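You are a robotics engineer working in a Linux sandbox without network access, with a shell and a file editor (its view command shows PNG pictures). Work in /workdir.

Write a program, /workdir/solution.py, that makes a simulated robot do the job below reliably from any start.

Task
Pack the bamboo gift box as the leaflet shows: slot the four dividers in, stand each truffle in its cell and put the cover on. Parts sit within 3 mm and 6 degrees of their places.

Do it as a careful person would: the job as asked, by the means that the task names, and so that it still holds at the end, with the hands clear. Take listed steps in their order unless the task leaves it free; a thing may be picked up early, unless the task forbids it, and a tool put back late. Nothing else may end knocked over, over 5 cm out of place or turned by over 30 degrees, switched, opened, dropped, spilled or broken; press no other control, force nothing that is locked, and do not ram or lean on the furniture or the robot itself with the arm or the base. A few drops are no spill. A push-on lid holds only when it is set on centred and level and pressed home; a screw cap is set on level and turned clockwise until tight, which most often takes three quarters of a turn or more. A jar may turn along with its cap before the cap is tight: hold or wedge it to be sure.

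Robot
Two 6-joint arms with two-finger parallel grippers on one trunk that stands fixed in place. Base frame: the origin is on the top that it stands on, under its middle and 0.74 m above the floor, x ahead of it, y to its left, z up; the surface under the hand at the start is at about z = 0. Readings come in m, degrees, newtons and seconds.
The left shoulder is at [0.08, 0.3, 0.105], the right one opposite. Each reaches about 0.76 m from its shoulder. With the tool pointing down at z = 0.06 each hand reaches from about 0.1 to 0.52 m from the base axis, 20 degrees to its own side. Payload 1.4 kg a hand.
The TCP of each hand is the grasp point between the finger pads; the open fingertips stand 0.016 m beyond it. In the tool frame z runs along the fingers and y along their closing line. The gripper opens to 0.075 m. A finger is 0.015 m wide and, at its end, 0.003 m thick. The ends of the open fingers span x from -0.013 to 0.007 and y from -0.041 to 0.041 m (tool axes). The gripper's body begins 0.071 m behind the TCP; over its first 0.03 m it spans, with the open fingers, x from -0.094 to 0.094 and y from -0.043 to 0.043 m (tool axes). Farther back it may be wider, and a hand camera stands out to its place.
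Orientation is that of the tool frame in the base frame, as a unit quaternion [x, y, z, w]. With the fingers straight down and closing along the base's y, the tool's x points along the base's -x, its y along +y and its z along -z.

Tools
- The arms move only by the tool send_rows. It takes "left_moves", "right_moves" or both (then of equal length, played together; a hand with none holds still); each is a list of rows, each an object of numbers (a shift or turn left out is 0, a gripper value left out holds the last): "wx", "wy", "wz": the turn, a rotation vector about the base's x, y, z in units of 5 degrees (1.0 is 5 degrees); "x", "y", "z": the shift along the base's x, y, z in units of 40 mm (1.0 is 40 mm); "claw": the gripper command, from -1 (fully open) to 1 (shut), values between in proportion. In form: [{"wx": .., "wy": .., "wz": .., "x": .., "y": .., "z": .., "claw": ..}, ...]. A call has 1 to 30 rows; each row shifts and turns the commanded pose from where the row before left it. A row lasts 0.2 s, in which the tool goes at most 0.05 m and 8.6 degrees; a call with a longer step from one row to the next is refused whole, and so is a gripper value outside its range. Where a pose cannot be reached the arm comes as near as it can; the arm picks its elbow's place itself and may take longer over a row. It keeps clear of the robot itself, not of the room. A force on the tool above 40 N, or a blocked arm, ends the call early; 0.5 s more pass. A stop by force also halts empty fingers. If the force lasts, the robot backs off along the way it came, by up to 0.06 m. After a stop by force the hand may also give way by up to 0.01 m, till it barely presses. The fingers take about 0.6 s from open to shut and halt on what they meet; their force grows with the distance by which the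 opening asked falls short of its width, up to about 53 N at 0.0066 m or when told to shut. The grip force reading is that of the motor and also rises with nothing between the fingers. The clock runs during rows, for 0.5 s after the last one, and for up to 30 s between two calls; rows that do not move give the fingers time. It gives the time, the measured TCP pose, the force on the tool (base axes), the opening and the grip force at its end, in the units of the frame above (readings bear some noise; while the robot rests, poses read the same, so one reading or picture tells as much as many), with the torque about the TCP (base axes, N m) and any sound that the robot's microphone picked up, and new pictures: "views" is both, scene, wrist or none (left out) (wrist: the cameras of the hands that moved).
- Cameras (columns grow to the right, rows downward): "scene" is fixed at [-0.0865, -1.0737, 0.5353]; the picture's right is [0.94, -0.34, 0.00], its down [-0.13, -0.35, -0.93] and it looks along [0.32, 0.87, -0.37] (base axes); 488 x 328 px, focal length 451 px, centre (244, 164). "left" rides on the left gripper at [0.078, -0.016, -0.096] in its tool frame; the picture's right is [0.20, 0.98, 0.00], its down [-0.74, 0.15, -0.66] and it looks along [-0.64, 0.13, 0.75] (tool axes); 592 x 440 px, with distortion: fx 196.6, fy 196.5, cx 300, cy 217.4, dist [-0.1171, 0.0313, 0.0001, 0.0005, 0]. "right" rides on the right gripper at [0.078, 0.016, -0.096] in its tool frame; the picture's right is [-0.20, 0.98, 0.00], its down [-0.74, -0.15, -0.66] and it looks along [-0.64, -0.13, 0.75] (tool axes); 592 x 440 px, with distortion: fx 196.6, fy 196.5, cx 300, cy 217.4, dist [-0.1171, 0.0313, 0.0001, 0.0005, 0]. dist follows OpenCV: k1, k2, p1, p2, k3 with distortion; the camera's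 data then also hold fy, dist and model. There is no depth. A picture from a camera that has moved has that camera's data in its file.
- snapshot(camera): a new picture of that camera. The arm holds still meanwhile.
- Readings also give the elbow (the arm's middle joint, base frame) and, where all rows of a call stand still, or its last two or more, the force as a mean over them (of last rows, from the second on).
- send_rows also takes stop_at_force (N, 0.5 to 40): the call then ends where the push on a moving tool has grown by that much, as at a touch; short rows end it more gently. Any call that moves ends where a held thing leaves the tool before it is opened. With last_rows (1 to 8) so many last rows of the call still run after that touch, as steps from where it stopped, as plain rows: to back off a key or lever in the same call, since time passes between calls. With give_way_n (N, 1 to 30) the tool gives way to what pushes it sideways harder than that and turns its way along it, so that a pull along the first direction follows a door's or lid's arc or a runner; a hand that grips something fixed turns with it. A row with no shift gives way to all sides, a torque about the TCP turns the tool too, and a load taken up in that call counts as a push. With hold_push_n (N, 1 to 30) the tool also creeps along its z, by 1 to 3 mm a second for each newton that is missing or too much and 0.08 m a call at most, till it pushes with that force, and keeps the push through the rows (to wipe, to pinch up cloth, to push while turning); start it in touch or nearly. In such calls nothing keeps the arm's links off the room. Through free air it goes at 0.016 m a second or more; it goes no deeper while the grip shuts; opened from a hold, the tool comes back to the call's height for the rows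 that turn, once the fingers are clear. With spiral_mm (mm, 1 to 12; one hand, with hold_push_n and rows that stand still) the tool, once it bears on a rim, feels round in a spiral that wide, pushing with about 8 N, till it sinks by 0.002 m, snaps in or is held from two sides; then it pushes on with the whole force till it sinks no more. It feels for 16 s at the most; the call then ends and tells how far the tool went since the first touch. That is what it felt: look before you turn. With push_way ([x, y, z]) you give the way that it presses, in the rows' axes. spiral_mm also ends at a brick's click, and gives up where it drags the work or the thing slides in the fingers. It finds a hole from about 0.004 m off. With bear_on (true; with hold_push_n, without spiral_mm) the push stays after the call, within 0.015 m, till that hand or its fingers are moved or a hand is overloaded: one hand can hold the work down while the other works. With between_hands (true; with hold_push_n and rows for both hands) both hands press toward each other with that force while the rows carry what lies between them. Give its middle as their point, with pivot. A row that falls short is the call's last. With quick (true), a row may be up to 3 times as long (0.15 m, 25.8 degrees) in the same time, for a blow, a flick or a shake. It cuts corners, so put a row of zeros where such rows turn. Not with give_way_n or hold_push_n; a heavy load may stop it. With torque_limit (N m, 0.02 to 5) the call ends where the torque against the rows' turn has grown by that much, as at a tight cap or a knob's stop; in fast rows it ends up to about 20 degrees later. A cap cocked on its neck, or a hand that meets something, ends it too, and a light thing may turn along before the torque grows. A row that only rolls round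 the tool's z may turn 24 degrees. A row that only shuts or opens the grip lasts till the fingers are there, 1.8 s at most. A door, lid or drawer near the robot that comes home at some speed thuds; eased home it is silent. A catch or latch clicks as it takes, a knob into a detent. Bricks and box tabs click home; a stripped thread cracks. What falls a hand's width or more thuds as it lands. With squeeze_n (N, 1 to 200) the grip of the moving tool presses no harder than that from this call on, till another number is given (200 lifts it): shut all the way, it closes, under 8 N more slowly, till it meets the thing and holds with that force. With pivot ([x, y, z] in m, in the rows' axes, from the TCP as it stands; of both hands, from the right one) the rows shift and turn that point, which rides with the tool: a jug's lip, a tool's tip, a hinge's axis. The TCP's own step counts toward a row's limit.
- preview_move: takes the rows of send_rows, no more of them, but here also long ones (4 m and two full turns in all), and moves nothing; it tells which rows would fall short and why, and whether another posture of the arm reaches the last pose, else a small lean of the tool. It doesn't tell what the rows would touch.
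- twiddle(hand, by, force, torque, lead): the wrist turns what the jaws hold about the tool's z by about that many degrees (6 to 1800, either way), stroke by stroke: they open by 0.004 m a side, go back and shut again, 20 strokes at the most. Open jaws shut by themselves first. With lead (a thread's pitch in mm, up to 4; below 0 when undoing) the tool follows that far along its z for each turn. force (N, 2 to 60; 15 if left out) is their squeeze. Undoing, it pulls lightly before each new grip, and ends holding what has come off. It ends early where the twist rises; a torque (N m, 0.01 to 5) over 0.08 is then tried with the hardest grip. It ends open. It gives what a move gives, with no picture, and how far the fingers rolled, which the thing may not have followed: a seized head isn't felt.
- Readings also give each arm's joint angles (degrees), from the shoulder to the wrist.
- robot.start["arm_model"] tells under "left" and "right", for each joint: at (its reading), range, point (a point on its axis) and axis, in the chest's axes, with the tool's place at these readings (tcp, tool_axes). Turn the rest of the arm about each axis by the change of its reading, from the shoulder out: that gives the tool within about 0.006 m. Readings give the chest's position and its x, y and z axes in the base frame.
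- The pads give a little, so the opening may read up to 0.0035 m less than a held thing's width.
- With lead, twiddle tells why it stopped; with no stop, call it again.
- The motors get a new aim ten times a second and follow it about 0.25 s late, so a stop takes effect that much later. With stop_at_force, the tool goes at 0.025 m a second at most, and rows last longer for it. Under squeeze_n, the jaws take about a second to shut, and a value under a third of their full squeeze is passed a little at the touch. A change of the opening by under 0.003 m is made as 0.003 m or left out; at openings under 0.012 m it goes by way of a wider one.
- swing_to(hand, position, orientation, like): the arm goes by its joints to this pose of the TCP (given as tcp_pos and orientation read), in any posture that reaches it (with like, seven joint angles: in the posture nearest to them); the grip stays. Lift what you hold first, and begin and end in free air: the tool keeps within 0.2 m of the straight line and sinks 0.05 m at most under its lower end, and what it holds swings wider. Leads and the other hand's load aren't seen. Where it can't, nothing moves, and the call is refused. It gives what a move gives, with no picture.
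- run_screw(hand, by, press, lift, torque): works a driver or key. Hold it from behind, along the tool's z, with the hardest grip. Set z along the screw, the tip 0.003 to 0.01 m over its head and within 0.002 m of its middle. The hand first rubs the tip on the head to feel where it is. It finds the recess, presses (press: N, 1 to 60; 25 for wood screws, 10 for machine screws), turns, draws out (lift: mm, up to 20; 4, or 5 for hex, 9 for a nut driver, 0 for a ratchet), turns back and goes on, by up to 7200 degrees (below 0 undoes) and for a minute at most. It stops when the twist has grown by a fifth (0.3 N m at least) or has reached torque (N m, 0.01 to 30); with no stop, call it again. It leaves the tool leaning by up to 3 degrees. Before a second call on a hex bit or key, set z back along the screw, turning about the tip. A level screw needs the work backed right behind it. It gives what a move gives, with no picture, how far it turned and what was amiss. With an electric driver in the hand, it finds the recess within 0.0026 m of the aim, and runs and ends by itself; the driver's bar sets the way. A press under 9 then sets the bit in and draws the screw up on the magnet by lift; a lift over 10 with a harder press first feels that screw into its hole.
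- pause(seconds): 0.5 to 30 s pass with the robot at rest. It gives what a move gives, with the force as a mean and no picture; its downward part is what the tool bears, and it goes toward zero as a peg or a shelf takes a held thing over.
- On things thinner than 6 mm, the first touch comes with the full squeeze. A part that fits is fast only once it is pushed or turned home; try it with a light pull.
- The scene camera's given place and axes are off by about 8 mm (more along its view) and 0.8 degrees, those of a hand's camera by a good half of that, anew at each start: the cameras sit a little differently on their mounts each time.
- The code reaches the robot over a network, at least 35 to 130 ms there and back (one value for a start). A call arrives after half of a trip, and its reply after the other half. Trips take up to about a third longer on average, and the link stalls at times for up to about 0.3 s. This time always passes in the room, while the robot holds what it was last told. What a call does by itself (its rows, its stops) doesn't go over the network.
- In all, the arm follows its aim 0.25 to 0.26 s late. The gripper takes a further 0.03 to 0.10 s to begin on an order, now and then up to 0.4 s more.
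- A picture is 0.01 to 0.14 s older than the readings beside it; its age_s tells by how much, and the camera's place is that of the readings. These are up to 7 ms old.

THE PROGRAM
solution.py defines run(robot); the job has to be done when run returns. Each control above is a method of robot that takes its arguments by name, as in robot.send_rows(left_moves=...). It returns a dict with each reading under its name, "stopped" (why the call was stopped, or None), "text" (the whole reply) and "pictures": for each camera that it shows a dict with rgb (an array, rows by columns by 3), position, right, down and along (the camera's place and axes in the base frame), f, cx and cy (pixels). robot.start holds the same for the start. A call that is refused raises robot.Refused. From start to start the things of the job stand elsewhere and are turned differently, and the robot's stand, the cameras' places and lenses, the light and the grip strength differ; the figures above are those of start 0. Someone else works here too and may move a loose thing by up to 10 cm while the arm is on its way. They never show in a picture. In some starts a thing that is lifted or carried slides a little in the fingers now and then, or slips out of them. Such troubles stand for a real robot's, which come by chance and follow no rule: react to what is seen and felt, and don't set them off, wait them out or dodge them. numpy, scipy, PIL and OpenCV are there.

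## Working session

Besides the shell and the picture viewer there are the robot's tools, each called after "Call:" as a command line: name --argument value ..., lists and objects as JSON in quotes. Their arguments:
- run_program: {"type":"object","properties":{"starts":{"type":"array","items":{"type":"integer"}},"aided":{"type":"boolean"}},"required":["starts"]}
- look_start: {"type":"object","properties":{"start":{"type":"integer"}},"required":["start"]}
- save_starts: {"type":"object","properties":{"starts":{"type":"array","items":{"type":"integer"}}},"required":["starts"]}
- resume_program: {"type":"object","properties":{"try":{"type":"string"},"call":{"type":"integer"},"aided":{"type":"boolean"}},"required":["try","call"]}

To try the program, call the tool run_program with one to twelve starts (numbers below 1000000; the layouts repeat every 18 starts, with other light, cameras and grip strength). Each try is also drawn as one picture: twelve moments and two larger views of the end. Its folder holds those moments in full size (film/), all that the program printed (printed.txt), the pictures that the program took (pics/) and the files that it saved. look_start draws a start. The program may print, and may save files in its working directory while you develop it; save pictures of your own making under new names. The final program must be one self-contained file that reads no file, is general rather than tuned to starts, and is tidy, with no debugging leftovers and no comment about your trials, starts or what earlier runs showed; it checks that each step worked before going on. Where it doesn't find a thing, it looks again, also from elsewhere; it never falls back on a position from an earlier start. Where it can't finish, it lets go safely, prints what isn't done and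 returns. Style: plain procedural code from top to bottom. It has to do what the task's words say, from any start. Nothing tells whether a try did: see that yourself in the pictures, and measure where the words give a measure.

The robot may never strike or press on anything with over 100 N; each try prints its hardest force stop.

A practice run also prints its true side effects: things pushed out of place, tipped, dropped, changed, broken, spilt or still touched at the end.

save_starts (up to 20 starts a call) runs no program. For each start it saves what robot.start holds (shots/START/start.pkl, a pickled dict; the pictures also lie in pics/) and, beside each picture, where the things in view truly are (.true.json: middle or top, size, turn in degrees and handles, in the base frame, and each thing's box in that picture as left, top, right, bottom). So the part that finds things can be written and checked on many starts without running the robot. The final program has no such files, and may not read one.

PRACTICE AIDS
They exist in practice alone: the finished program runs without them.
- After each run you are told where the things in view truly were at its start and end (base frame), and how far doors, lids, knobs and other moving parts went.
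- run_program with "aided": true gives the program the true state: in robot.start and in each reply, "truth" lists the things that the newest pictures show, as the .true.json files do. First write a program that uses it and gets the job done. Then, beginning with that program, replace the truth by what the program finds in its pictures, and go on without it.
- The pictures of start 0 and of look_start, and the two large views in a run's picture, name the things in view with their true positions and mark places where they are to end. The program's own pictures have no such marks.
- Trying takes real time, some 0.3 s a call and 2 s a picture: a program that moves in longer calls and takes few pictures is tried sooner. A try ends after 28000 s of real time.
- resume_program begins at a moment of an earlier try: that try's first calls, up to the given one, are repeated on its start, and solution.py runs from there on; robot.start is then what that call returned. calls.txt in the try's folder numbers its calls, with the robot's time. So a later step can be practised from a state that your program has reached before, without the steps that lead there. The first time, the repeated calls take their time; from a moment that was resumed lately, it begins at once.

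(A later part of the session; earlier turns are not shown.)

```bash
cd /workdir/dev; cat p/f_*.py p/j_*.py p/k_*.py p/m_*.py; cat e8.py dbg.py
```

```text
# ---------------------------------------------------------------- seeing truffles
# A truffle is a dict of its kind, its middle and its axis (from foot to top).

KINDS = ("pink", "white", "dark")
HALF_HEIGHT, DOT, SLATE = 14 * MM, 13.2 * MM, 6 * MM
PROFILE = np.array([(12, -14), (13, -2), (12.3, 5), (11.2, 8.8), (8.6, 11.5), (4.5, 13.1), (2, 13.8)]) * MM
SKIN = np.array([(r * np.cos(a), r * np.sin(a), z) for r, z in PROFILE for a in np.arange(36) * 10 * DEG])
UP = np.array([0, 0, 1.0])
GRAIN, PATCH = 0.5 * MM, 76


def axis_for(tilt, yaw):
    return np.array([np.sin(tilt) * np.cos(yaw), np.sin(tilt) * np.sin(yaw), np.cos(tilt)])


TILTED = [axis_for(20 * DEG, yaw * DEG) for yaw in range(0, 360, 45)]
LYING = [axis_for(86 * DEG, yaw * DEG) for yaw in range(0, 360, 15)]


def tilt_of(axis):
    return np.arccos(np.clip(axis[2], -1, 1))


def is_lying(axis):
    return tilt_of(axis) > 50 * DEG


def along(axis, position):
    """A pose whose z runs along the axis and whose y is level."""
    return shift(*position, np.arctan2(axis[1], axis[0])) @ twist([0, 0, 0, 0, tilt_of(axis), 0])


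def blur(image, mm):
    return cv2.GaussianBlur(image.astype(np.float32), (0, 0), mm)


def ring_mean(image, inner, outer):
    steps = np.arange(-int(outer), int(outer) + 1)
    radius = np.hypot(*np.meshgrid(steps, steps))
    ring = ((radius >= inner) & (radius <= outer)).astype(np.float32)
    return cv2.filter2D(image.astype(np.float32), -1, ring / ring.sum())


def body_evidence(kind, colours):
    """From 0 to 1: how much colours look like that chocolate."""
    (warm, red), bright = hues(colours), colours.mean(-1)
    if kind == "pink":
        return ramp(red, 0.15, 0.3) * ramp(red - warm, -0.05, 0.1)
    if kind == "dark":
        return ramp(bright, 0.55, 0.4) * ramp(warm, -0.15, -0.02) * ramp(warm - red, 0.3, 0.15) * ramp(red, 0.01, 0.06)
    return ramp(bright, 0.22, 0.5) * ramp(warm, -0.03, 0.05) * ramp(red, 0.14, 0.07)


def dot_tone(kind, colours):
    """A tone in which the dot on that chocolate stands out, and how much the hue is like the dot's (0 to 1)."""
    (warm, red), green = hues(colours), np.log(colours[..., 1] + 0.03)
    if kind == "pink":
        return -2 * red, ramp(red, 0.26, 0.16) * ramp(warm, -0.2, -0.1)
    if kind == "dark":
        return green, ramp(warm - red, 0.1, 0.28)
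    return -0.7 * green, ramp(red, 0.06, 0.16)


def dot_evidence(kind, colours, per_mm):
    """From 0 to 1: how much each place looks like the dot, which stands out on nearly all sides."""
    tone, hue = dot_tone(kind, blur(colours, per_mm))
    steps = [(round(5 * per_mm * np.cos(a)), round(5 * per_mm * np.sin(a))) for a in np.arange(8) * 45 * DEG]
    return hue * ramp(tone - np.sort([np.roll(tone, step, (0, 1)) for step in steps], 0)[-3], 0.1, 0.4)


def patch_at(picture, point):
    """The picture as a camera would take it that looks straight at the point."""
    camera = camera_of(picture)
    distance = norm(point - camera[:3, 3])
    view = along((point - camera[:3, 3]) / distance, camera[:3, 3])
    steps = np.arange(-PATCH, PATCH + 1) * GRAIN
    pixels, good = in_view(picture, apply(inv(camera) @ view, np.stack(np.meshgrid(steps, steps, distance), -1)[:, :, 0]))
    colours = np.maximum(cv2.remap(picture["image"], pixels.astype(np.float32), None, cv2.INTER_CUBIC), 0)
    smooth = blur(colours, 0.7)
    mixed = np.dstack([smooth.mean(2), 1.5 * (smooth[..., 0] - smooth[..., 2]), 1.5 * (smooth[..., 0] - smooth[..., 1])])
    change = np.stack(np.gradient(mixed, axis=(1, 0)), -1) * distance / picture["f"] / GRAIN
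    return dict(view=view, distance=distance, colours=colours, good=good, change=change, level=smooth.mean(2) + 0.2)


def in_patch(patch, points):
    points = apply(inv(patch["view"]), points)
    return points[..., :2] / points[..., 2:] * patch["distance"] / GRAIN + PATCH


def contour(patch, middle, axis):
    """Points along a truffle's outline in the patch, and their outward normals."""
    hull = cv2.convexHull(in_patch(patch, apply(along(axis, middle), SKIN)).astype(np.float32))[:, 0]
    hull = np.vstack([hull, hull[:1]])
    length = np.r_[0, np.cumsum(norm(np.diff(hull, axis=0), axis=1))]
    points = np.transpose([np.interp(np.arange(48) / 48 * length[-1], length, column) for column in hull.T])
    normals = (np.roll(points, -1, 0) - np.roll(points, 1, 0))[:, ::-1] * [1, -1]
    return points, normals / norm(normals, axis=1, keepdims=True)


def facing(patch, axis):
    return -axis @ patch["view"][:3, 2]


def match_truffle(patch, kind, middle, axes, reach):
    """The best (score, middle, axis) among these axes and all places across the view within reach of the middle."""
    reach, ways = int(reach / GRAIN), np.array([(np.cos(a), np.sin(a)) for a in np.arange(12) * 15 * DEG])
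    steps = norm(patch["change"] @ ways.T, axis=2) / patch["level"][..., None]
    edges = np.where(patch["good"][..., None], ramp(steps - np.roll(steps, 6, 2), 0.008, 0.06), 0.25)
    edges = [blur(cv2.dilate(edges[..., k], np.ones((2, 2))), 1) for k in range(12)]
    body = blur(np.where(patch["good"], body_evidence(kind, patch["colours"]), 0.3), 1)
    dot = cv2.dilate(dot_evidence(kind, patch["colours"], MM / GRAIN) * patch["good"], np.ones((3, 3)))

    def mean_at(images, points):
        corners = np.clip(np.round(points).astype(int) - reach, 0, 2 * (PATCH - reach))
        return np.mean([image[v:v + 2 * reach + 1, u:u + 2 * reach + 1] for image, (u, v) in zip(images, corners)], 0)

    found = []
    for axis in axes:
        points, normals = contour(patch, middle, axis)
        turns = np.round(np.arctan2(normals[:, 1], normals[:, 0]) / (15 * DEG)).astype(int) % 12
        score = mean_at([edges[turn] for turn in turns], points) + 0.1 * (axis[2] == 1)
        score += 0.5 * (mean_at([body] * 24, (points - 7 * normals)[::2]) - mean_at([body] * 24, (points + 7 * normals)[::2]))
        shows = ramp(facing(patch, axis), -0.1, 0.3)
        score += 0.5 * shows * mean_at([dot], [in_patch(patch, middle + DOT * axis)]) + 0.15 * (1 - shows)
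        v, u = np.unravel_index(score.argmax(), score.shape)
        found.append((score[v, u], middle + patch["view"][:3, :2] @ [u - reach, v - reach] * GRAIN, axis))
    return max(found, key=lambda one: one[0])


def dot_in(patch, kind, guess, reach=4 * MM):
    """The middle of the dot in the patch near a guessed point, or None."""
    places = np.stack(np.meshgrid(*[np.arange(2 * PATCH + 1)] * 2), -1)
    near = patch["good"] & (norm(places - in_patch(patch, guess), axis=2) * GRAIN < reach)
    fits = dot_evidence(kind, patch["colours"], MM / GRAIN) * near
    if fits.max() < 0.4:
        return None
    at, tone = places.reshape(-1, 2)[blur(fits, 2).argmax()], dot_tone(kind, patch["colours"])[0]
    for _ in range(3):
        radius = norm(places - at, axis=2) * GRAIN / MM
        ground, top = np.median(tone[(radius > 4.5) & (radius < 6)]), np.median(tone[radius < 2.5])
        share = ramp((tone - ground) / max(top - ground, 0.01), 0.35, 0.65) * (radius < 4.7)
        at = np.average(places.reshape(-1, 2), 0, share.ravel() + 1e-9)
    return at


def at_height(patch, pixel, height):
    """The point of that height which shows at a pixel of the patch."""
    eye, way = patch["view"][:3, 3], patch["view"][:3, :3] @ np.r_[(pixel - PATCH) * GRAIN, patch["distance"]]
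    return eye + way * (height - eye[2]) / way[2]


def in_box(point):
    return np.abs(apply(inv(place_of("box")), point)[:2]).max() < 78 * MM


def slate_around(patch, middle):
    """How much of the ground round a truffle is the blue slate."""
    ring = [(r * np.cos(a), r * np.sin(a), SLATE / 2) for r in (17 * MM, 22 * MM) for a in np.arange(24) * 15 * DEG]
    pixels = in_patch(patch, ring + middle * [1, 1, 0])
    slate, good = sample(np.dstack([hues(patch["colours"])[0] < -0.17, patch["good"]]).astype(np.float32), pixels).T
    good *= norm(pixels - in_patch(patch, middle), axis=1) * GRAIN > 16 * MM
    return (slate @ good) / (good.sum() + 0.01)


def resting(patch, middle, axis, slate):
    """The point on the line of sight to a truffle's middle where it rests on the box, the table, the slate or its edge."""
    ground = FLOOR if in_box(middle) else SLATE * (0.5 if 0.5 < axis[2] < 1 else slate > 0.5)
    return at_height(patch, in_patch(patch, middle), ground + (13 * MM if is_lying(axis) else HALF_HEIGHT))


def refine_truffle(patch, middle, axis, dot, height_sigma):
    """Fits middle and axis to the outline and the dot."""
    start, x, offsets = along(axis, middle), np.zeros(5), np.arange(-4, 4.1, 0.5)
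    pixel = patch["distance"] / 0.15

    def pose_for(x):
        return start @ twist(np.r_[x, 0])

    for _ in range(3):
        points, normals = contour(patch, pose_for(x)[:3, 3], pose_for(x)[:3, 2])
        across = points[:, None] + normals[:, None] * offsets[:, None]
        change = sample(patch["change"].reshape(*patch["good"].shape, 6), across).reshape(48, -1, 3, 2)
        steps = norm(np.einsum("nkcd,nd->nkc", change, normals), axis=2)
        rows, at = np.arange(48), 1 + (steps * np.exp(-offsets ** 2 / 24))[:, 1:-1].argmax(1)
        low, top, high = (steps[rows, at + k] for k in (-1, 0, 1))
        found = offsets[at] + np.clip(0.25 * (low - high) / np.minimum(low - 2 * top + high, -1e-9), -0.5, 0.5)
        level, good = sample(np.dstack([patch["level"], patch["good"]]), across).transpose(2, 0, 1)
        weights = ramp(top / level[:, 8], 0.01, 0.08) * (good.min(1) > 0.9) / pixel

        def supports(x):
            return (in_patch(patch, apply(pose_for(x), SKIN)) @ normals.T).max(0)

        def misses(x):
            pose = pose_for(x)
            spot = [] if dot is None else (in_patch(patch, pose[:3, 3] + DOT * pose[:3, 2]) - dot) / (0.3 * pixel)
            return np.r_[(supports(x) - wanted) * weights / 1.2, spot, (pose[2, 3] - middle[2]) / height_sigma, x[3:] / 0.4]

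        wanted = supports(x) + found
        x = least_squares(misses, x, loss="soft_l1", f_scale=0.7, x_scale=[MM] * 3 + [0.1] * 2, max_nfev=8).x
    return pose_for(x)[:3, 3], pose_for(x)[:3, 2]


def see_truffle(picture, kind, near, reach=16 * MM):
    """The truffle of that kind near a place, or None. On even ground it stands or lies; the slate's edge may tilt it."""
    patch = patch_at(picture, near)
    score, middle, axis = match_truffle(patch, kind, near, [UP] + TILTED + LYING, reach)
    if score < 0.6:
        return None
    slate = slate_around(patch, at_height(patch, in_patch(patch, middle), HALF_HEIGHT + SLATE / 2))
    even = not 0.1 < slate < 0.8
    middle = resting(patch, middle, axis, slate)
    patch = patch_at(picture, middle)
    _, middle, axis = match_truffle(patch, kind, middle, [UP] + TILTED * (not even) + LYING, 5 * MM)
    middle = resting(patch, middle, axis, slate)
    dot = dot_in(patch, kind, middle + DOT * axis) if facing(patch, axis) > 0.35 else None
    if even and axis[2] == 1 and dot is not None:
        middle = at_height(patch, dot, middle[2] + DOT) - DOT * UP
    else:
        middle, axis = refine_truffle(patch, middle, axis, dot, (0.2 if even else 0.6) * MM)
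    points, normals = contour(patch, middle, axis)
    inner = sample(np.dstack([body_evidence(kind, patch["colours"]) * patch["good"], patch["good"]]), points - 8 * normals)
    score = match_truffle(patch, kind, middle, [axis], 1.5 * MM)[0]
    if score < 0.8 or inner[:, 0].sum() < 0.3 * inner[:, 1].sum() + 1:
        return None
    return dict(kind=kind, middle=middle, axis=axis, score=score)


def truffle_hints(picture):
    """Places in a picture that look somewhat like a truffle: (strength, kind, place)."""
    camera = camera_of(picture)
    colours, good, places = from_above(picture, camera, 20 * MM, camera[:2, 3], 0.3, 1.5 * MM)
    distance = norm(places - camera[:3, 3], axis=-1)
    good &= (distance < 0.38) & ~behind_leaflet(camera[:3, 3], places)
    good &= (norm(places[..., :2], axis=-1) > 0.06) & (places[..., 0] > 0.02)
    good &= np.abs(apply(inv(place_of("cover")), places)[..., :2]).max(-1) > 0.095
    good &= np.abs(apply(inv(place_of("stand")), places)[..., :2]).max(-1) > 0.078
    hints = []
    for kind in KINDS:
        body = body_evidence(kind, colours) * good
        strength = ring_mean(body, 0, 6) - 1.3 * ring_mean(body, 14, 18)
        if kind == "white":
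            strength = np.maximum(strength, 0.9 * dot_evidence(kind, colours, 1 / 1.5) * (ring_mean(colours.mean(2), 4, 6) > 0.5))
        strength = blur(strength * good, 1)
        peaks = (strength == cv2.dilate(strength, np.ones((17, 17)))) & (strength > 0.25)
        hints += [(value - far, kind, place - 3 * MM * UP)
                  for value, far, place in zip(strength[peaks], distance[peaks], places[peaks])]
    return hints


def spot_truffles(pictures):
    """All truffles that the pictures show, the surest first."""
    found = []
    hints = [(*hint, picture) for picture in pictures for hint in truffle_hints(picture)]
    for _, kind, place, picture in sorted(hints, key=lambda hint: -hint[0])[:150]:
        if any(norm(place - one["middle"]) < 22 * MM and one["score"] > 1.3 for one in found):
            continue
        truffle = see_truffle(picture, kind, place)
        if truffle:
            rivals = [one for one in found if norm((truffle["middle"] - one["middle"])[:2]) < 21 * MM]
            if all(one["score"] < truffle["score"] for one in rivals):
                found = [one for one in found if not any(one is rival for rival in rivals)] + [truffle]
    return sorted(found, key=lambda one: -one["score"])
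# ---------------------------------------------------------------- the truffles

CELLS = {(i, j): KINDS[abs(i) + abs(j)] for i in (-1, 0, 1) for j in (-1, 0, 1)}
WIDE, NARROW, GENTLE = 42 * MM, 32 * MM, 3.5
CELL_YAWS = np.array([quarter * 90 + extra for quarter in range(4) for extra in (-15, 0, 15)]) * DEG
YAWS = np.arange(0, 360, 15) * DEG
IN_HAND = np.array([-1.5, 0, 12.5]) * MM


def cell_middle(cell):
    return np.array([cell[0] * PITCH, cell[1] * PITCH, FLOOR + HALF_HEIGHT])


def cell_of(truffle):
    return tuple(int(k) for k in np.round(apply(inv(place_of("box")), truffle["middle"])[:2] / PITCH))


def forget(truffle):
    WORLD["loose"] = [one for one in WORLD["loose"] if one is not truffle]


def list_truffles(pictures):
    """Notes the truffles that are still to be packed, and the places where the table is bare."""
    found = [one for one in spot_truffles(pictures) if cell_of(one) not in WORLD["filled"]]
    wanted = [kind for cell, kind in CELLS.items() if cell not in WORLD["filled"]]
    WORLD["loose"] = [one for kind in KINDS for one in [one for one in found if one["kind"] == kind][:wanted.count(kind)]]
    total = count = 0
    for picture in pictures:
        camera = camera_of(picture)
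        colours, good, places = from_above(picture, camera, 0, (0.3, 0), 0.3, 10 * MM)
        weight = good / norm(places - camera[:3, 3], axis=-1) ** 4
        total, count = total + weight * (colours.mean(-1) > 0.65) * (np.abs(hues(colours)[0]) < 0.15), count + weight
< truncated lines 295-304 >
...s.reshape(-1, 4, 4)
    return awkwardness(hand, poses, from_over, NARROW).reshape(options.shape[:2])


def plan_pick(truffle, cell):
    """The hand and its pose in the truffle's frame: if it can be done, such that the truffle can go straight to its cell."""
    lying = tilt_of(truffle["axis"]) > 50 * DEG
    leans = np.array([50, 58, 66, -50] if lying else [-32, -24, -12, 0, 8, 16, 24, 30, 36]) * DEG
    options, pose = holds(leans, YAWS), along(truffle["axis"], truffle["middle"])
    way, width = (from_over, NARROW) if in_box(truffle) else (from_behind, WIDE)
    poses, costs = pose @ options.reshape(-1, 4, 4), []
    for hand in HANDS:
        cost = awkwardness(hand, poses, way, width, truffle, truffle["middle"][2] - 12 * MM)
        cost += 0.4 * (norm(way(poses) - tool_pose(hand), axis=(1, 2)) > 0.15)
        onward = np.minimum(cell_costs(hand, cell, holds(leans, CELL_YAWS)).min(1), 8)
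        costs.append(cost.reshape(options.shape[:2]) + onward[:, None])
    costs = np.array(costs)
    for _ in range(120):
        at = easiest(costs, "take the %s truffle" % truffle["kind"])
        hand, hold = HANDS[at[0]], options[at[1:]]
        if can_get_to(hand, pose @ hold) and can_get_to(hand, way(pose @ hold)):
            return hand, pose @ hold, way, width
        costs[at] = np.inf
    raise Trouble("the robot is in its own way at the %s truffle" % truffle["kind"])


def see_again(hand, truffle, reach):
    """Brings a truffle's place up to date by a new picture; tells how far it lies from where it was thought to be."""
    picture = look(hand)
    seen = see_truffle(picture, truffle["kind"], truffle["middle"], np.eye(3) * 150, reach=reach)
    if not seen or seen["score"] < 1.1:
        others = [one["middle"] for one in WORLD["loose"] if one is not truffle]
        near = [one for one in spot_truffles([picture]) if one["kind"] == truffle["kind"] and cell_of(one) not in WORLD["filled"]
                and all(norm(one["middle"] - other) > 25 * MM for other in others)]
        if not near:
            forget(truffle)
            raise Trouble("a %s truffle isn't where it was" % truffle["kind"])
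        seen = near[0]
    moved = seen["middle"] - truffle["middle"]
    truffle.update(seen)
    return moved


def pick_truffle(truffle, cell):
    """Takes the truffle; gives the hand, and the truffle's middle and axis in the tool's frame."""
    seen_by = None
    for _ in range(5):
        hand, grasp, way, width = plan_pick(truffle, cell)
        if seen_by == hand and off_by(hand, way(grasp)) < 30 * MM:
            break
        travel(hand, way(way(grasp)))
        grip(hand, width)
        move(hand, eased(hand, shift(z=12 * MM) @ way(grasp)), 3 * MM, 20 * MM)
        see_again(hand, truffle, 20 * MM)
        seen_by = hand
    for step in (way, np.copy):
        for _ in range(3):
            move(hand, step(grasp), MM, 8 * MM)
            moved = see_again(hand, truffle, 10 * MM)
            grasp = shift(*moved) @ grasp
            if norm(moved) > 15 * MM:
                raise Trouble("a %s truffle has moved" % truffle["kind"])
            if off_by(hand, step(grasp)) < 2.2 * MM:
                break
    if off_by(hand, grasp) > 5 * MM:
        raise Trouble("the %s hand doesn't get to a truffle" % hand)
    to_tool = inv(tool_pose(hand))
    held = dict(kind=truffle["kind"], middle=apply(to_tool, truffle["middle"]) * [1, 0, 1], axis=to_tool[:3, :3] @ truffle["axis"])
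    take(hand, 19 * MM, 30 * MM, GENTLE)
    look(hand)
    move(hand, way(tool_pose(hand)), stride=10 * MM)
    forget(truffle)
    return hand, held


def lean_of(held):
    return np.arctan2(held["axis"][0], -held["axis"][2])


def see_in_cell(picture, cell):
    """The truffle that stands in a cell, in the box's frame; None if there is no such one."""
    box = place_of("box")
    seen = see_truffle(picture, CELLS[cell], apply(box, cell_middle(cell)), np.diag([10, 10, 5000]), reach=12 * MM)
    return seen and dict(seen, middle=apply(inv(box), seen["middle"]))


def set_in_cell(hand, held, cell):
    """Stands the truffle in its cell, and shifts it till it is in the middle."""
    options = holds([lean_of(held)], CELL_YAWS, held["middle"])
    goal = shift(*cell_middle(cell)) @ options[easiest(cell_costs(hand, cell, options), "reach the cell")]
    travel(hand, place_of("box") @ goal)
    locate(hand, "box")
    close_in(hand, "box", shift(z=28 * MM) @ goal, 1.5 * MM)
    check_hold()
    close_in(hand, "box", shift(z=10 * MM) @ goal, MM, 8 * MM)
    for _ in range(4):
        close_in(hand, "box", shift(z=2 * MM) @ goal, 0.7 * MM, 4 * MM)
        let_go(hand, NARROW)
        seen = see_in_cell(locate(hand, "box"), cell)
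        if not seen or tilt_of(seen["axis"]) > 10 * DEG:
            break
        off = seen["middle"] - cell_middle(cell)
        if norm(off[:2]) < 1.3 * MM:
            WORLD["filled"].add(cell)
            break
        here = inv(place_of("box")) @ tool_pose(hand)
        middle = apply(inv(here), seen["middle"])
        move(hand, tool_pose(hand) @ shift(y=middle[1]), stride=4 * MM)
        goal = shift(*cell_middle(cell) - goal[:3, 3] - goal[:3, :3] @ (middle * [1, 0, 1])) @ goal
        take(hand, 19 * MM, 30 * MM, GENTLE)
    move(hand, from_over(tool_pose(hand)), stride=8 * MM)
    locate(hand, "box")


def set_aside(hand, held):
    """Stands the truffle on the bare table, where both hands can get at it."""
    spots = WORLD["bare"] + HALF_HEIGHT * UP
    far = np.maximum(*[radius_of(one, spots) for one in HANDS])
    spots = spots[np.argsort(10 * ramp(far, 0.4, 0.6) + 5 * ramp(room_at(spots), 80 * MM, 25 * MM) + 3 * ramp(spots[:, 0], 0.2, 0.1))]
    options = holds([np.clip(lean_of(held), -33 * DEG, 38 * DEG)], YAWS, held["middle"])[0]
    for spot in spots[:200:10]:
        poses = shift(*spot + 5 * MM * UP) @ options
        costs = awkwardness(hand, poses, from_over, WIDE)
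        if np.isfinite(costs.min()) and can_get_to(hand, poses[costs.argmin()]):
            travel(hand, poses[costs.argmin()])
            look(hand)
            check_hold()
            move(hand, from_over(poses[costs.argmin()]), 2 * MM, 20 * MM)
            move(hand, poses[costs.argmin()], stride=5 * MM)
            look(hand)
            let_go(hand, WIDE)
            look(hand)
            move(hand, eased(hand, from_behind(tool_pose(hand))), stride=10 * MM)
            WORLD["loose"].insert(0, dict(kind=held["kind"], middle=spot, axis=UP))
            return
    raise Trouble("there is no room to set a truffle down")


def put_truffle():
    """Brings one truffle to its cell, or to a place from which it can get there."""
    if not WORLD["loose"]:
        list_truffles(survey("left") + survey("right"))
    if not WORLD["loose"]:
        raise Trouble("no more truffles are to be found")
    truffle = min(WORLD["loose"], key=lambda one: (not in_box(one), "score" in one, one["middle"][1]))
    cells = [cell for cell, kind in CELLS.items() if kind == truffle["kind"] and cell not in WORLD["filled"]]
    cell = min(cells, key=lambda cell: (cell != cell_of(truffle), radius_of("right", apply(place_of("box"), cell_middle(cell)))))
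    hand, held = pick_truffle(truffle, cell)
    if cell_costs(hand, cell, holds([lean_of(held)], CELL_YAWS, held["middle"])).min() < 9:
        set_in_cell(hand, held, cell)
    else:
        set_aside(hand, held)
# ---------------------------------------------------------------- the cover

KNOB_GRIP = 46 * MM


def seats_for(hold):
    return np.array([shift(z=FLOOR, yaw=quarter * np.pi / 2) @ hold for quarter in range(4)])


def seat_costs(hand, hold):
    return awkwardness(hand, place_of("box") @ seats_for(hold), lambda poses: shift(z=45 * MM) @ poses, 30 * MM, "cover")


def held_cover(picture, hold, spread):
    """The tool's pose in the frame of the cover that it holds."""
    eye = ARMS[picture["hand"]]["eye"]
    pivot = adjoint(shift(z=KNOB_GRIP + 5 * MM))
    seen, support, _ = track(picture, inv(hold @ eye), COVER, pivot @ np.diag(spread) ** 2 @ pivot.T)
    if support < 0.4:
        raise Trouble("the cover isn't to be seen in the hand")
    return inv(eye @ seen)


def put_cover():
    hand = min(HANDS, key=lambda one: radius_of(one, place_of("cover")[:3, 3]))
    visit(hand, "box")
    visit(hand, "cover")
    options = np.array([pointing((0, 0, KNOB_GRIP), yaw, lean * DEG) @ shift(z=-16 * MM)
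                        for lean in (0, 10, 18, 24, 30, 36) for yaw in YAWS])
    costs = awkwardness(hand, place_of("cover") @ options, from_behind, WIDE, "cover", COVER_TOP)
    costs = [cost + seat_costs(hand, hold).min() if np.isfinite(cost) else cost for cost, hold in zip(costs, options)]
    hold = options[easiest(costs, "carry the cover to the box")]
    travel(hand, place_of("cover") @ from_behind(hold), 0.11)
    grip(hand, WIDE)
    close_in(hand, "cover", from_behind(hold), 2 * MM)
    close_in(hand, "cover", hold, MM, 6 * MM)
    take(hand, 8 * MM, 24 * MM, 25)
    look(hand)
    carry = hold[2, 3] + 60 * MM
    rise(hand, carry)
    look(hand)
    tool = tool_pose(hand)
    inward = around(hand, min(0.33, radius_of(hand, tool[:3, 3])), bearing_of(hand, tool[:3, 3]), carry)
    move(hand, shift(*(inward - place_of("cover") @ hold)[:3, 3]) @ place_of("cover") @ hold, stride=25 * MM)
    spread = [3 * MM] * 3 + [3 * DEG, 3 * DEG, 5 * DEG]
    hold = held_cover(look(hand), hold, spread)
    quarter, = easiest(seat_costs(hand, hold), "reach the box with the cover")
    travel(hand, place_of("box") @ seats_for(hold)[quarter], carry)
    hold = held_cover(locate(hand, "box"), hold, spread)
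    for height, within in ((42, 2), (30, 1), (22, 0.7), (21, 0.7)):
        picture = close_in(hand, "box", shift(z=height * MM) @ seats_for(hold)[quarter], within * MM, 8 * MM)
        check_hold()
        hold = held_cover(picture, hold, spread)
    for height in (13, 6, 0):
        move(hand, place_of("box") @ shift(z=height * MM) @ seats_for(hold)[quarter], stride=4 * MM)
        look(hand)
    let_go(hand, WIDE)
    move(hand, eased(hand, from_behind(tool_pose(hand))), stride=10 * MM)
    look(hand)
    rise(hand, carry)
    WORLD["covered"] = True
# ---------------------------------------------------------------- the job

def look_around():
    pictures = {}
    for hand in HANDS:
        pictures[hand] = survey(hand)
        find_fingertips(pictures[hand])
    find_leaflet(pictures["left"] + pictures["right"])
    for name in PLACES:
        if not any([study(pictures[hand], name) for hand in HANDS if hand == "left" or name == "box"]):
            raise Trouble("the %s is not to be found" % name)
    find_leaflet(pictures["left"] + pictures["right"])
    list_truffles(pictures["left"] + pictures["right"])


def keep_at(step, done, tries):
    """Repeats a step till its work is done; after trouble it lets go and starts the step afresh."""
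    while not done():
        try:
            step()
        except Trouble as trouble:
            print("Trouble:", trouble)
            give_back()
            tries -= 1
            if not tries:
                raise


def job():
    look_around()
    keep_at(put_divider, lambda: WORLD["slotted"] == 4, 3)
    keep_at(put_truffle, lambda: len(WORLD["filled"]) == 9, 6)
    keep_at(put_cover, lambda: WORLD.get("covered"), 2)
    for hand in HANDS:
        park(hand)
def run(robot):
    set_up(Tap(robot)); spy()
    try: job()
    except Trouble as e: say('GAVE UP',e)
    finally: save()
    verdict()
import pickle, time
np.set_printoptions(precision=1, suppress=True, linewidth=200)
LOG=[]
def show(x):
    x=np.asarray(x); x=untwist(x) if x.ndim==2 else x
    return np.r_[x[:3]*1e3,x[3:]/DEG].round(1)
def keep(tag,hand,picture,**k):
    LOG.append(dict(tag=tag,hand=hand,pic={a:b for a,b in picture.items() if a not in('image','mask')},cam=links(hand)[7],tool=tool_pose(hand),width=ARMS[hand]['width'],truth=WORLD['truth'],angles=ARMS[hand]['angles'].copy(),time=WORLD['reply']['time_s'],call=len(CALLS)-1,world={a:__import__('copy').deepcopy(WORLD.get(a)) for a in('waiting','slotted','filled','loose','taken','leaflet','spread')},**k))
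CALLS=[]
class Tap:
    def __init__(s,r): s.r=r; s.start=r.start; s.Refused=r.Refused; WORLD['truth']=r.start.get('truth'); CALLS.append(('start',{},r.start))
    def __getattr__(s,n):
        def f(**k):
            try: a=getattr(s.r,n)(**k)
            except s.r.Refused as e: CALLS.append((n,k,str(e))); raise
            if a.get('truth'): WORLD['truth']=a['truth']
            b=dict(a)
            if 'pictures' in b: b['pictures']={c:dict(p) for c,p in b['pictures'].items()}
            CALLS.append((n,k,b)); return a
        return f
def save():
    pickle.dump(LOG,open('log.pkl','wb')); pickle.dump(CALLS,open('calls.pkl','wb'))
def truths(name=None):
    for r in (WORLD['truth'],WORLD['robot'].start['truth']):
        a=[t for t in r if name is None or name in t['name']]
        if a: return a
def spy():
    G=globals(); tr,lk,mv=track,look,move
    def track2(picture,guess,blocks,spread):
        r=tr(picture,guess,blocks,spread); OUT.write(f"   track n{len(blocks)} pic{picture.get('id')} sup {r[1]:.2f} innov {show(inv(guess)@r[0])}\n"); return r
    def look2(hand):
        p=lk(hand); p['id']=len(LOG); import sys; keep(sys._getframe(1).f_code.co_name+'<'+sys._getframe(2).f_code.co_name,hand,p,state=WORLD['state'].copy(),eye=ARMS[hand]['eye']); return p
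    def move2(hand,goal,*a,**k):
        n=len(CALLS); r=mv(hand,goal,*a,**k); import sys
        OUT.write(f"t{r['time_s']} c{len(CALLS)-1} {sys._getframe(1).f_code.co_name} {hand} x{len(CALLS)-n} to {goal[:3,3]*1e3} miss {show(inv(tool_pose(hand))@goal)} F{r[hand+'_wrist_force']} w{r[hand+'_grip_width']*1e3:.1f} {r['stopped'] or ''} {'OOR' if 'out of reach' in r['text'] else ''}\n"); OUT.flush(); return r
    st=see_truffle
    def see2(picture,kind,near,*a,**k):
        r=st(picture,kind,near,*a,**k); import sys; who=sys._getframe(1).f_code.co_name
        if who!='spot_truffles':
            OUT.write(f"   {who} {kind} pic{picture.get('id')} "+(f"{r['middle']*1e3} d{(r['middle']-near)*1e3} tilt {tilt_of(r['axis'])/DEG:.0f} s{r['score']:.2f}" if r else 'None')+'\n')
            LOG[picture['id']].setdefault('seen',[]).append((who,kind,near,r))
        return r
    gr=grip
    def grip2(hand,width,*a):
        r=gr(hand,width,*a); OUT.write(f"t{WORLD['reply']['time_s']} c{len(CALLS)-1} grip {hand} {width*1e3:.0f} -> {r*1e3:.1f} force {WORLD['reply'][hand+'_gripper_force']}\n"); return r
    G.update(track=track2,look=look2,move=move2,see_truffle=see2,grip=grip2)
OUT=open('trace.txt','w')
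def say(*a): print(*a); print('>>>',*a,file=OUT); OUT.flush()
def tpose(t):
    return shift(*t['centre'],t['yaw']*DEG)
def verdict(): print('done',WORLD['slotted'],len(WORLD['filled']),WORLD.get('covered'))
_print=print
def print(*a,**k):
    _print(*a,**k)
    if 'file' not in k: _print('>>>',*a,file=OUT); OUT.flush()
def say(*a): print(*a)
```

```bash
cd /workdir/dev; sed -n 22,50p p/j_pack.py; cat p/c_pic.py p/d_track.py
```

```text
def list_truffles(pictures):
    """Notes the truffles that are still to be packed, and the places where the table is bare."""
    found = [one for one in spot_truffles(pictures) if cell_of(one) not in WORLD["filled"]]
    wanted = [kind for cell, kind in CELLS.items() if cell not in WORLD["filled"]]
    WORLD["loose"] = [one for kind in KINDS for one in [one for one in found if one["kind"] == kind][:wanted.count(kind)]]
    total = count = 0
    for picture in pictures:
        camera = camera_of(picture)
        colours, good, places = from_above(picture, camera, 0, (0.3, 0), 0.3, 10 * MM)
        weight = good / norm(places - camera[:3, 3], axis=-1) ** 4
        total, count = total + weight * (colours.mean(-1) > 0.65) * (np.abs(hues(colours)[0]) < 0.15), count + weight
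    WORLD["bare"] = places[cv2.erode(total / (count + 1), np.ones((7, 7)), borderValue=0) > 0.5]


def holds(leans, yaws, middle=IN_HAND):
    """Tool poses in a truffle's frame, for each lean and yaw."""
    return np.array([[pointing((0, 0, 0), yaw, lean) @ shift(*-middle) for yaw in yaws] for lean in leans])


def cell_costs(hand, cell, options):
    poses = place_of("box") @ shift(*cell_middle(cell)) @ options.reshape(-1, 4, 4)
    return awkwardness(hand, poses, from_over, NARROW).reshape(options.shape[:2])


def plan_pick(truffle, cell):
    """The hand and its pose in the truffle's frame: if it can be done, such that the truffle can go straight to its cell."""
    lying = tilt_of(truffle["axis"]) > 50 * DEG
    leans = np.array([50, 58, 66, -50] if lying else [-32, -24, -12, 0, 8, 16, 24, 30, 36]) * DEG
    options, pose = holds(leans, YAWS), along(truffle["axis"], truffle["middle"])
# ---------------------------------------------------------------- pictures

# Corners of a finger (y from its pad outward) and of the gripper's body, in the tool's frame.
FINGER = np.array([(x, y, z) for xs, thick, z in (((-7, 6), 3, 16), ((-22, 6), 8, 1), ((-45, 6), 17, -24),
                                                   ((-65, 6), 29, -46), ((-65, 6), 29, -70))
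                   for x in xs for y in (0, thick)]) * MM
BODY = np.array([(x, y, z) for x in (-60, 7) for y in (-50, 50) for z in (-61, -90)]) * MM
FINGERTIPS = np.array([[6, -39, 16], [6, 39, 16]]) * MM


def fingers(width, corners=FINGER):
    return [(corners + [0, width / 2, 0]) * [1, side, 1] for side in (-1, 1)]


def look(hand):
    """A picture from the hand's camera, with the posture it was taken in; "image" is in units of the table's colour."""
    picture, arm = dict(WORLD["robot"].snapshot(camera=hand)["pictures"][hand]), ARMS[hand]
    arm["angles"] = solve(hand, camera_reading(picture) @ inv(arm["mount"]), False, arm["angles"])[0][0]
    renew_play(hand)
    picture.update(hand=hand, angles=arm["angles"], width=arm["width"])
    return prepare(picture)


def prepare(picture):
    some = picture["rgb"][:220:3, ::3].reshape(-1, 3) + 1.0
    warmth = np.log(some[:, 0] / some[:, 2])
    table = (some.min(1) > 80) & (some.max(1) < 252) & (np.abs(warmth - 0.17) < 0.22)
    picture["image"] = (picture["rgb"] / np.median(some[table] if table.sum() > 50 else some, 0)).astype(np.float32)
    mask_hand(picture)
    return picture


def mask_hand(picture):
    """Marks the pixels that the hand itself fills."""
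    mask, to_camera = np.zeros(picture["rgb"].shape[:2], np.uint8), inv(ARMS[picture["hand"]]["eye"])
    for part in fingers(picture["width"]) + [BODY]:
        for first in range(0, len(part) - 4, 4) if len(part) > 8 else (0,):
            corners = project(picture, apply(to_camera, part[first:first + 8]))
            cv2.fillConvexPoly(mask, cv2.convexHull(corners.round().astype(np.int32)), 1)
    mask[330:] = 1
    picture["mask"] = cv2.dilate(mask, np.ones((7, 7))) > 0


def find_fingertips(pictures):
    """Measures where the camera sits on the hand, from the open fingertips, which are dark in all its pictures."""
    arm, picture = ARMS[pictures[0]["hand"]], pictures[0]
    grey = np.percentile([one["rgb"].mean(2) for one in pictures], 75, axis=0).astype(np.float32)
    tips = []
    for u, v in project(picture, apply(inv(arm["mount"]), FINGERTIPS)).astype(int):
        patch = cv2.resize(grey[v - 28:v + 36, u - 26:u + 26], None, fx=6, fy=6, interpolation=cv2.INTER_CUBIC)
        labels = cv2.connectedComponents((patch < np.percentile(patch, (3, 70)).mean()).astype(np.uint8))[1]
        rows, columns = np.nonzero(labels == np.bincount(labels[-1], labels[-1] > 0).argmax())
        tips.append([(columns[rows < rows.min() + 9].mean() - 2.5) / 6 + u - 26, (rows.min() - 3) / 6 + v - 28])
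    offset = least_squares(lambda x: (project(picture, apply(inv(shift(*x) @ arm["mount"]), FINGERTIPS)) - tips).ravel(),
                           np.zeros(3)).x
    arm["eye"] = shift(*offset) @ arm["mount"]
    for one in pictures:
        mask_hand(one)


def in_view(picture, points):
    """Pixels of points in the camera's frame, and whether each lies in the picture and clear of the hand."""
    pixels, size = project(picture, points), np.array(picture["mask"].shape[::-1])
    good = (points[..., 2] > 0.03) & (norm(points[..., :2], axis=-1) < 2 * points[..., 2])
    good &= (np.abs(pixels - size / 2) < size / 2 - 3).all(-1)
    good[good] = ~picture["mask"][pixels[good][:, 1].astype(int), pixels[good][:, 0].astype(int)]
    return pixels, good


def from_above(picture, camera, height, middle, half, cell):
    """The picture laid flat at that height: colours, what is in view, and the cells' places (rows along y)."""
    steps = np.arange(-round(half / cell), round(half / cell) + 1) * cell
    places = np.stack([*np.meshgrid(middle[0] + steps, middle[1] + steps), np.full((len(steps),) * 2, height)], -1)
    pixels, good = in_view(picture, apply(inv(camera), places))
    return cv2.remap(picture["image"], pixels.astype(np.float32), None, cv2.INTER_LINEAR), good, places


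def hues(colours):
    """How much warmer than the table colours are (red over blue), and how much redder (red over green)."""
    logs = np.log(np.maximum(colours, 0) + 0.03)
    return logs[..., 0] - logs[..., 2], logs[..., 0] - logs[..., 1]


def ramp(value, low, high):
    return np.clip((value - low) / (high - low), 0, 1)
# ---------------------------------------------------------------- seeing things with straight edges
# Such a thing is a list of blocks (low corner, high corner, material); its pose is fitted to the edges in a picture.

TABLE, WOOD, STRIP, GOLD, SLOT, OTHER = range(6)
SHADES = np.array([[1, 1, 1], [1, 1, 1], [0.95, 0.7, 0.5], [0.5, 0.32, 0.18], [1.15, 1.08, 0.95], [0.66, 0.59, 0.44],
                   [0.72, 0.56, 0.2], [0.6, 0.46, 0.15], [0.35, 0.22, 0.12], [0.35, 0.22, 0.12], [0, 0, 0], [0, 0, 0]])
FLOOR, RIM, PITCH = 8 * MM, 26 * MM, 49 * MM
STRIP_HALF, STRIP_HEIGHT = 75.5 * MM, 18 * MM
STAND_SLOTS, STAND_TOP = np.array([-54, -18, 18, 54]) * MM, 30 * MM
COVER_TOP = 40 * MM


def block(x, y, z, material):
    """Ranges are in mm."""
    return np.r_[np.transpose([x, y, z]).ravel() * MM, material]


def turned(blocks, quarters):
    """The blocks, turned about z by each of these numbers of quarter turns."""
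    result = []
    for turn in (shift(yaw=q * np.pi / 2).round() for q in quarters):
        for one in blocks:
            corners = apply(turn, one[:6].reshape(2, 3))
            result.append(np.r_[corners.min(0), corners.max(0), one[6]])
    return result


def strip_block(y, bottom):
    return block((-75, 75), (y / MM - 1.5, y / MM + 1.5), (bottom / MM, bottom / MM + 18.02), STRIP)


BOX = [block((-88, 88), (-88, 88), (0, 8), WOOD)] + turned(
    [block((72, 80), (-80, 80), (8, 26), WOOD)]
    + [block((71.99, 76), (y - 3.8, y + 3.8), (24, 26.01), SLOT) for y in (-24.5, 24.5)], range(4))
STAND = turned([block((43, 57), (-68, 68), (0, 19), WOOD)], (0, 2)) + [block((-43, 43), (-6, 6), (0, 6), WOOD)]
COVER = turned([block((79, 84), (-84, 84), (37, 40), GOLD)], range(4))


def cast(blocks, eye, ways):
    """What rays meet: the face's row in SHADES, and its distance."""
    ways = np.where(np.abs(ways) < 1e-9, 1e-9, ways)[:, None]
    one, other = (blocks[:, :3] - eye) / ways, (blocks[:, 3:6] - eye) / ways
    near = np.minimum(one, other)
    distance = near.max(2)
    distance[(distance > np.maximum(one, other).min(2)) | (distance < 0)] = 9
    first = np.arange(len(ways)), distance.argmin(1)
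    face = 2 * blocks[first[1], 6].astype(int) + (near[first].argmax(1) < 2)
    return np.where(distance[first] < 9, face, TABLE), distance[first]


def outline(blocks, gap=4 * MM):
    """Points along all edges of the blocks, and the edges' directions."""
    points, ways = [], []
    for one in blocks[blocks[:, 6] != OTHER]:
        for axis in range(3):
            count, u, v = round((one[axis + 3] - one[axis]) / gap), (axis + 1) % 3, (axis + 2) % 3
            for i, j in ((0, 0), (0, 3), (3, 0), (3, 3)):
                edge = np.zeros((count, 3))
                edge[:, axis] = np.interp(np.arange(count) + 0.5, (0, count), one[[axis, axis + 3]])
                edge[:, u], edge[:, v] = one[u + i], one[v + j]
                points.append(edge)
                ways.append(np.tile(np.eye(3)[axis], (count, 1)))
    return np.vstack(points), np.vstack(ways)


def tones(colours):
    """Brightness and warmth."""
    return np.stack([colours.mean(-1), 2 * (colours[..., 0] - colours[..., 2])], -1)


def visible_edges(picture, pose, blocks, edges):
    """The edge points that should show, with their pixels, normals and the step in tone across them."""
    pixels, good = in_view(picture, apply(pose, edges[0]))
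    points, ways, pixels = edges[0][good], edges[1][good], pixels[good]
    if not len(points):
        return points, pixels, pixels, pixels
    along = project(picture, apply(pose, points + ways * 1e-4)) - pixels
    length = norm(along, axis=1)
    normals, eye = along[:, ::-1] * [-1, 1] / length[:, None], inv(pose)[:3, 3]
    faces, distances = np.array([cast(blocks, eye, rays(picture, pixels + normals * side) @ pose[:3, :3])
                                 for side in (-1.6, -0.1, 0.1, 1.6)]).transpose(1, 0, 2)
    faces = faces.astype(int)
    steps = tones(SHADES[faces[2]]) - tones(SHADES[faces[1]])
    good = (norm(steps, axis=1) > 0.1) & (distances[1:3].min(0) > norm(points - eye, axis=1) - 2 * MM)
    good &= (length > 0.04) & (faces[0] == faces[1]) & (faces[2] == faces[3]) & (faces.max(0) < 2 * OTHER)
    return points[good], pixels[good], normals[good], steps[good]


def edge_slopes(picture, pose, points, normals):
    """How far edge points move along their normals for a twist of the pose."""
    pixels = project(picture, apply(pose, points))
    return np.stack([((project(picture, apply(pose @ nudge, points)) - pixels) * normals).sum(1) * 1e5
                     for nudge in twist(np.eye(6) * 1e-5)], 1)


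def edge_profiles(picture, pixels, normals, steps, offsets):
    """Along each normal: the strength of the expected step, and how much it looks like that step (0 to 1)."""
    across = pixels[:, None] + normals[:, None] * offsets[:, None]
    along = (normals[:, ::-1] * [1, -1])[:, None]
    tone = tones(np.mean([sample(picture["image"], across + along * k) for k in (-1, 0, 1)], 0))
    spacing, size = offsets[1] - offsets[0], norm(steps, axis=1)[:, None]
    change = gaussian_filter1d(tone, 0.6 / spacing, axis=1, order=1) / spacing
    strength = (change * steps[:, None]).sum(2) / size
    alike = np.clip((strength / (norm(change, axis=2) + 1e-6) - 0.5) / 0.3, 0, 1)
    return strength, alike * np.clip(strength / (tone[..., 0] + 0.15) / (0.12 * size), 0, 1)


def track(picture, guess, blocks, spread):
    """A thing's pose in the camera's frame near a guess, the share of its edges that fit, and the pose's weight."""
    blocks, pose, prior = np.array(blocks), guess, inv(spread)
    edges, chance = outline(blocks), np.random.default_rng(0)
    for scale in (1, 0.4, 0.15):
        points, pixels, normals, steps = visible_edges(picture, pose, blocks, edges)
        if len(points) < 20:
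            return pose, 0, np.zeros((6, 6))
        slopes, root = edge_slopes(picture, pose, points, normals), np.linalg.cholesky(spread) * scale
        reach = np.clip(2.5 * np.percentile(norm(slopes @ root, axis=1), 90), 4, 40).round()
        fits = edge_profiles(picture, pixels, normals, steps, np.arange(-reach, reach + 0.1, 0.5))[1]
        fits[:, [0, -1]] = 0
        so_far, middle, rows = untwist(inv(guess) @ pose), np.zeros(6), np.arange(len(points))
        for _ in range(7):
            blur = np.median(norm(slopes @ root, axis=1))
            soft = gaussian_filter1d(maximum_filter1d(fits, int(blur * 0.6) * 2 + 1, axis=1), 1 + blur * 0.4, axis=1)
            tries = middle + chance.standard_normal((1200, 6)) @ root.T
            scores = soft[rows, np.clip((tries @ slopes.T + reach) * 2 + 0.5, 0, 4 * reach).astype(int)].mean(1)
            best = tries[np.argsort(0.003 * ((tries + so_far) @ prior * (tries + so_far)).sum(1) - scores)[:40]]
            middle, root = best.mean(0), np.linalg.cholesky(1.3 * np.cov(best.T) + spread * (scale / 100) ** 2)
        pose = pose @ twist(middle)
    offsets = np.arange(-4, 4.1, 0.25)
    for _ in range(3):
        points, pixels, normals, steps = visible_edges(picture, pose, blocks, edges)
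        if len(points) < 20:
            return pose, 0, np.zeros((6, 6))
        strength, fits = edge_profiles(picture, pixels, normals, steps, offsets)
        peaks = (strength >= np.roll(strength, 1, 1)) & (strength >= np.roll(strength, -1, 1)) & (abs(offsets) < 2.6)
        scores, rows = peaks * strength * fits * np.exp(-offsets ** 2 / 6), np.arange(len(points))
        at = np.clip(scores.argmax(1), 1, len(offsets) - 2)
        low, top, high = (strength[rows, at + k] for k in (-1, 0, 1))
        quality = fits[rows, at] * (scores[rows, at] > 0)
        found = (offsets[at] + 0.125 * (low - high) / np.minimum(low - 2 * top + high, -1e-9)) * (quality > 0)
        slopes, so_far, step = edge_slopes(picture, pose, points, normals), untwist(inv(guess) @ pose), np.zeros(6)
        for _ in range(8):
            left = found - slopes @ step
            weighted = slopes.T * quality / (1 + (left / 0.6) ** 2) ** 2 / 1.5 ** 2
            step = np.linalg.solve(weighted @ slopes + prior, weighted @ found - prior @ so_far)
        pose = pose @ twist(step)
    return pose, np.mean((quality > 0.4) & (np.abs(left) < 1)), weighted @ slopes
```

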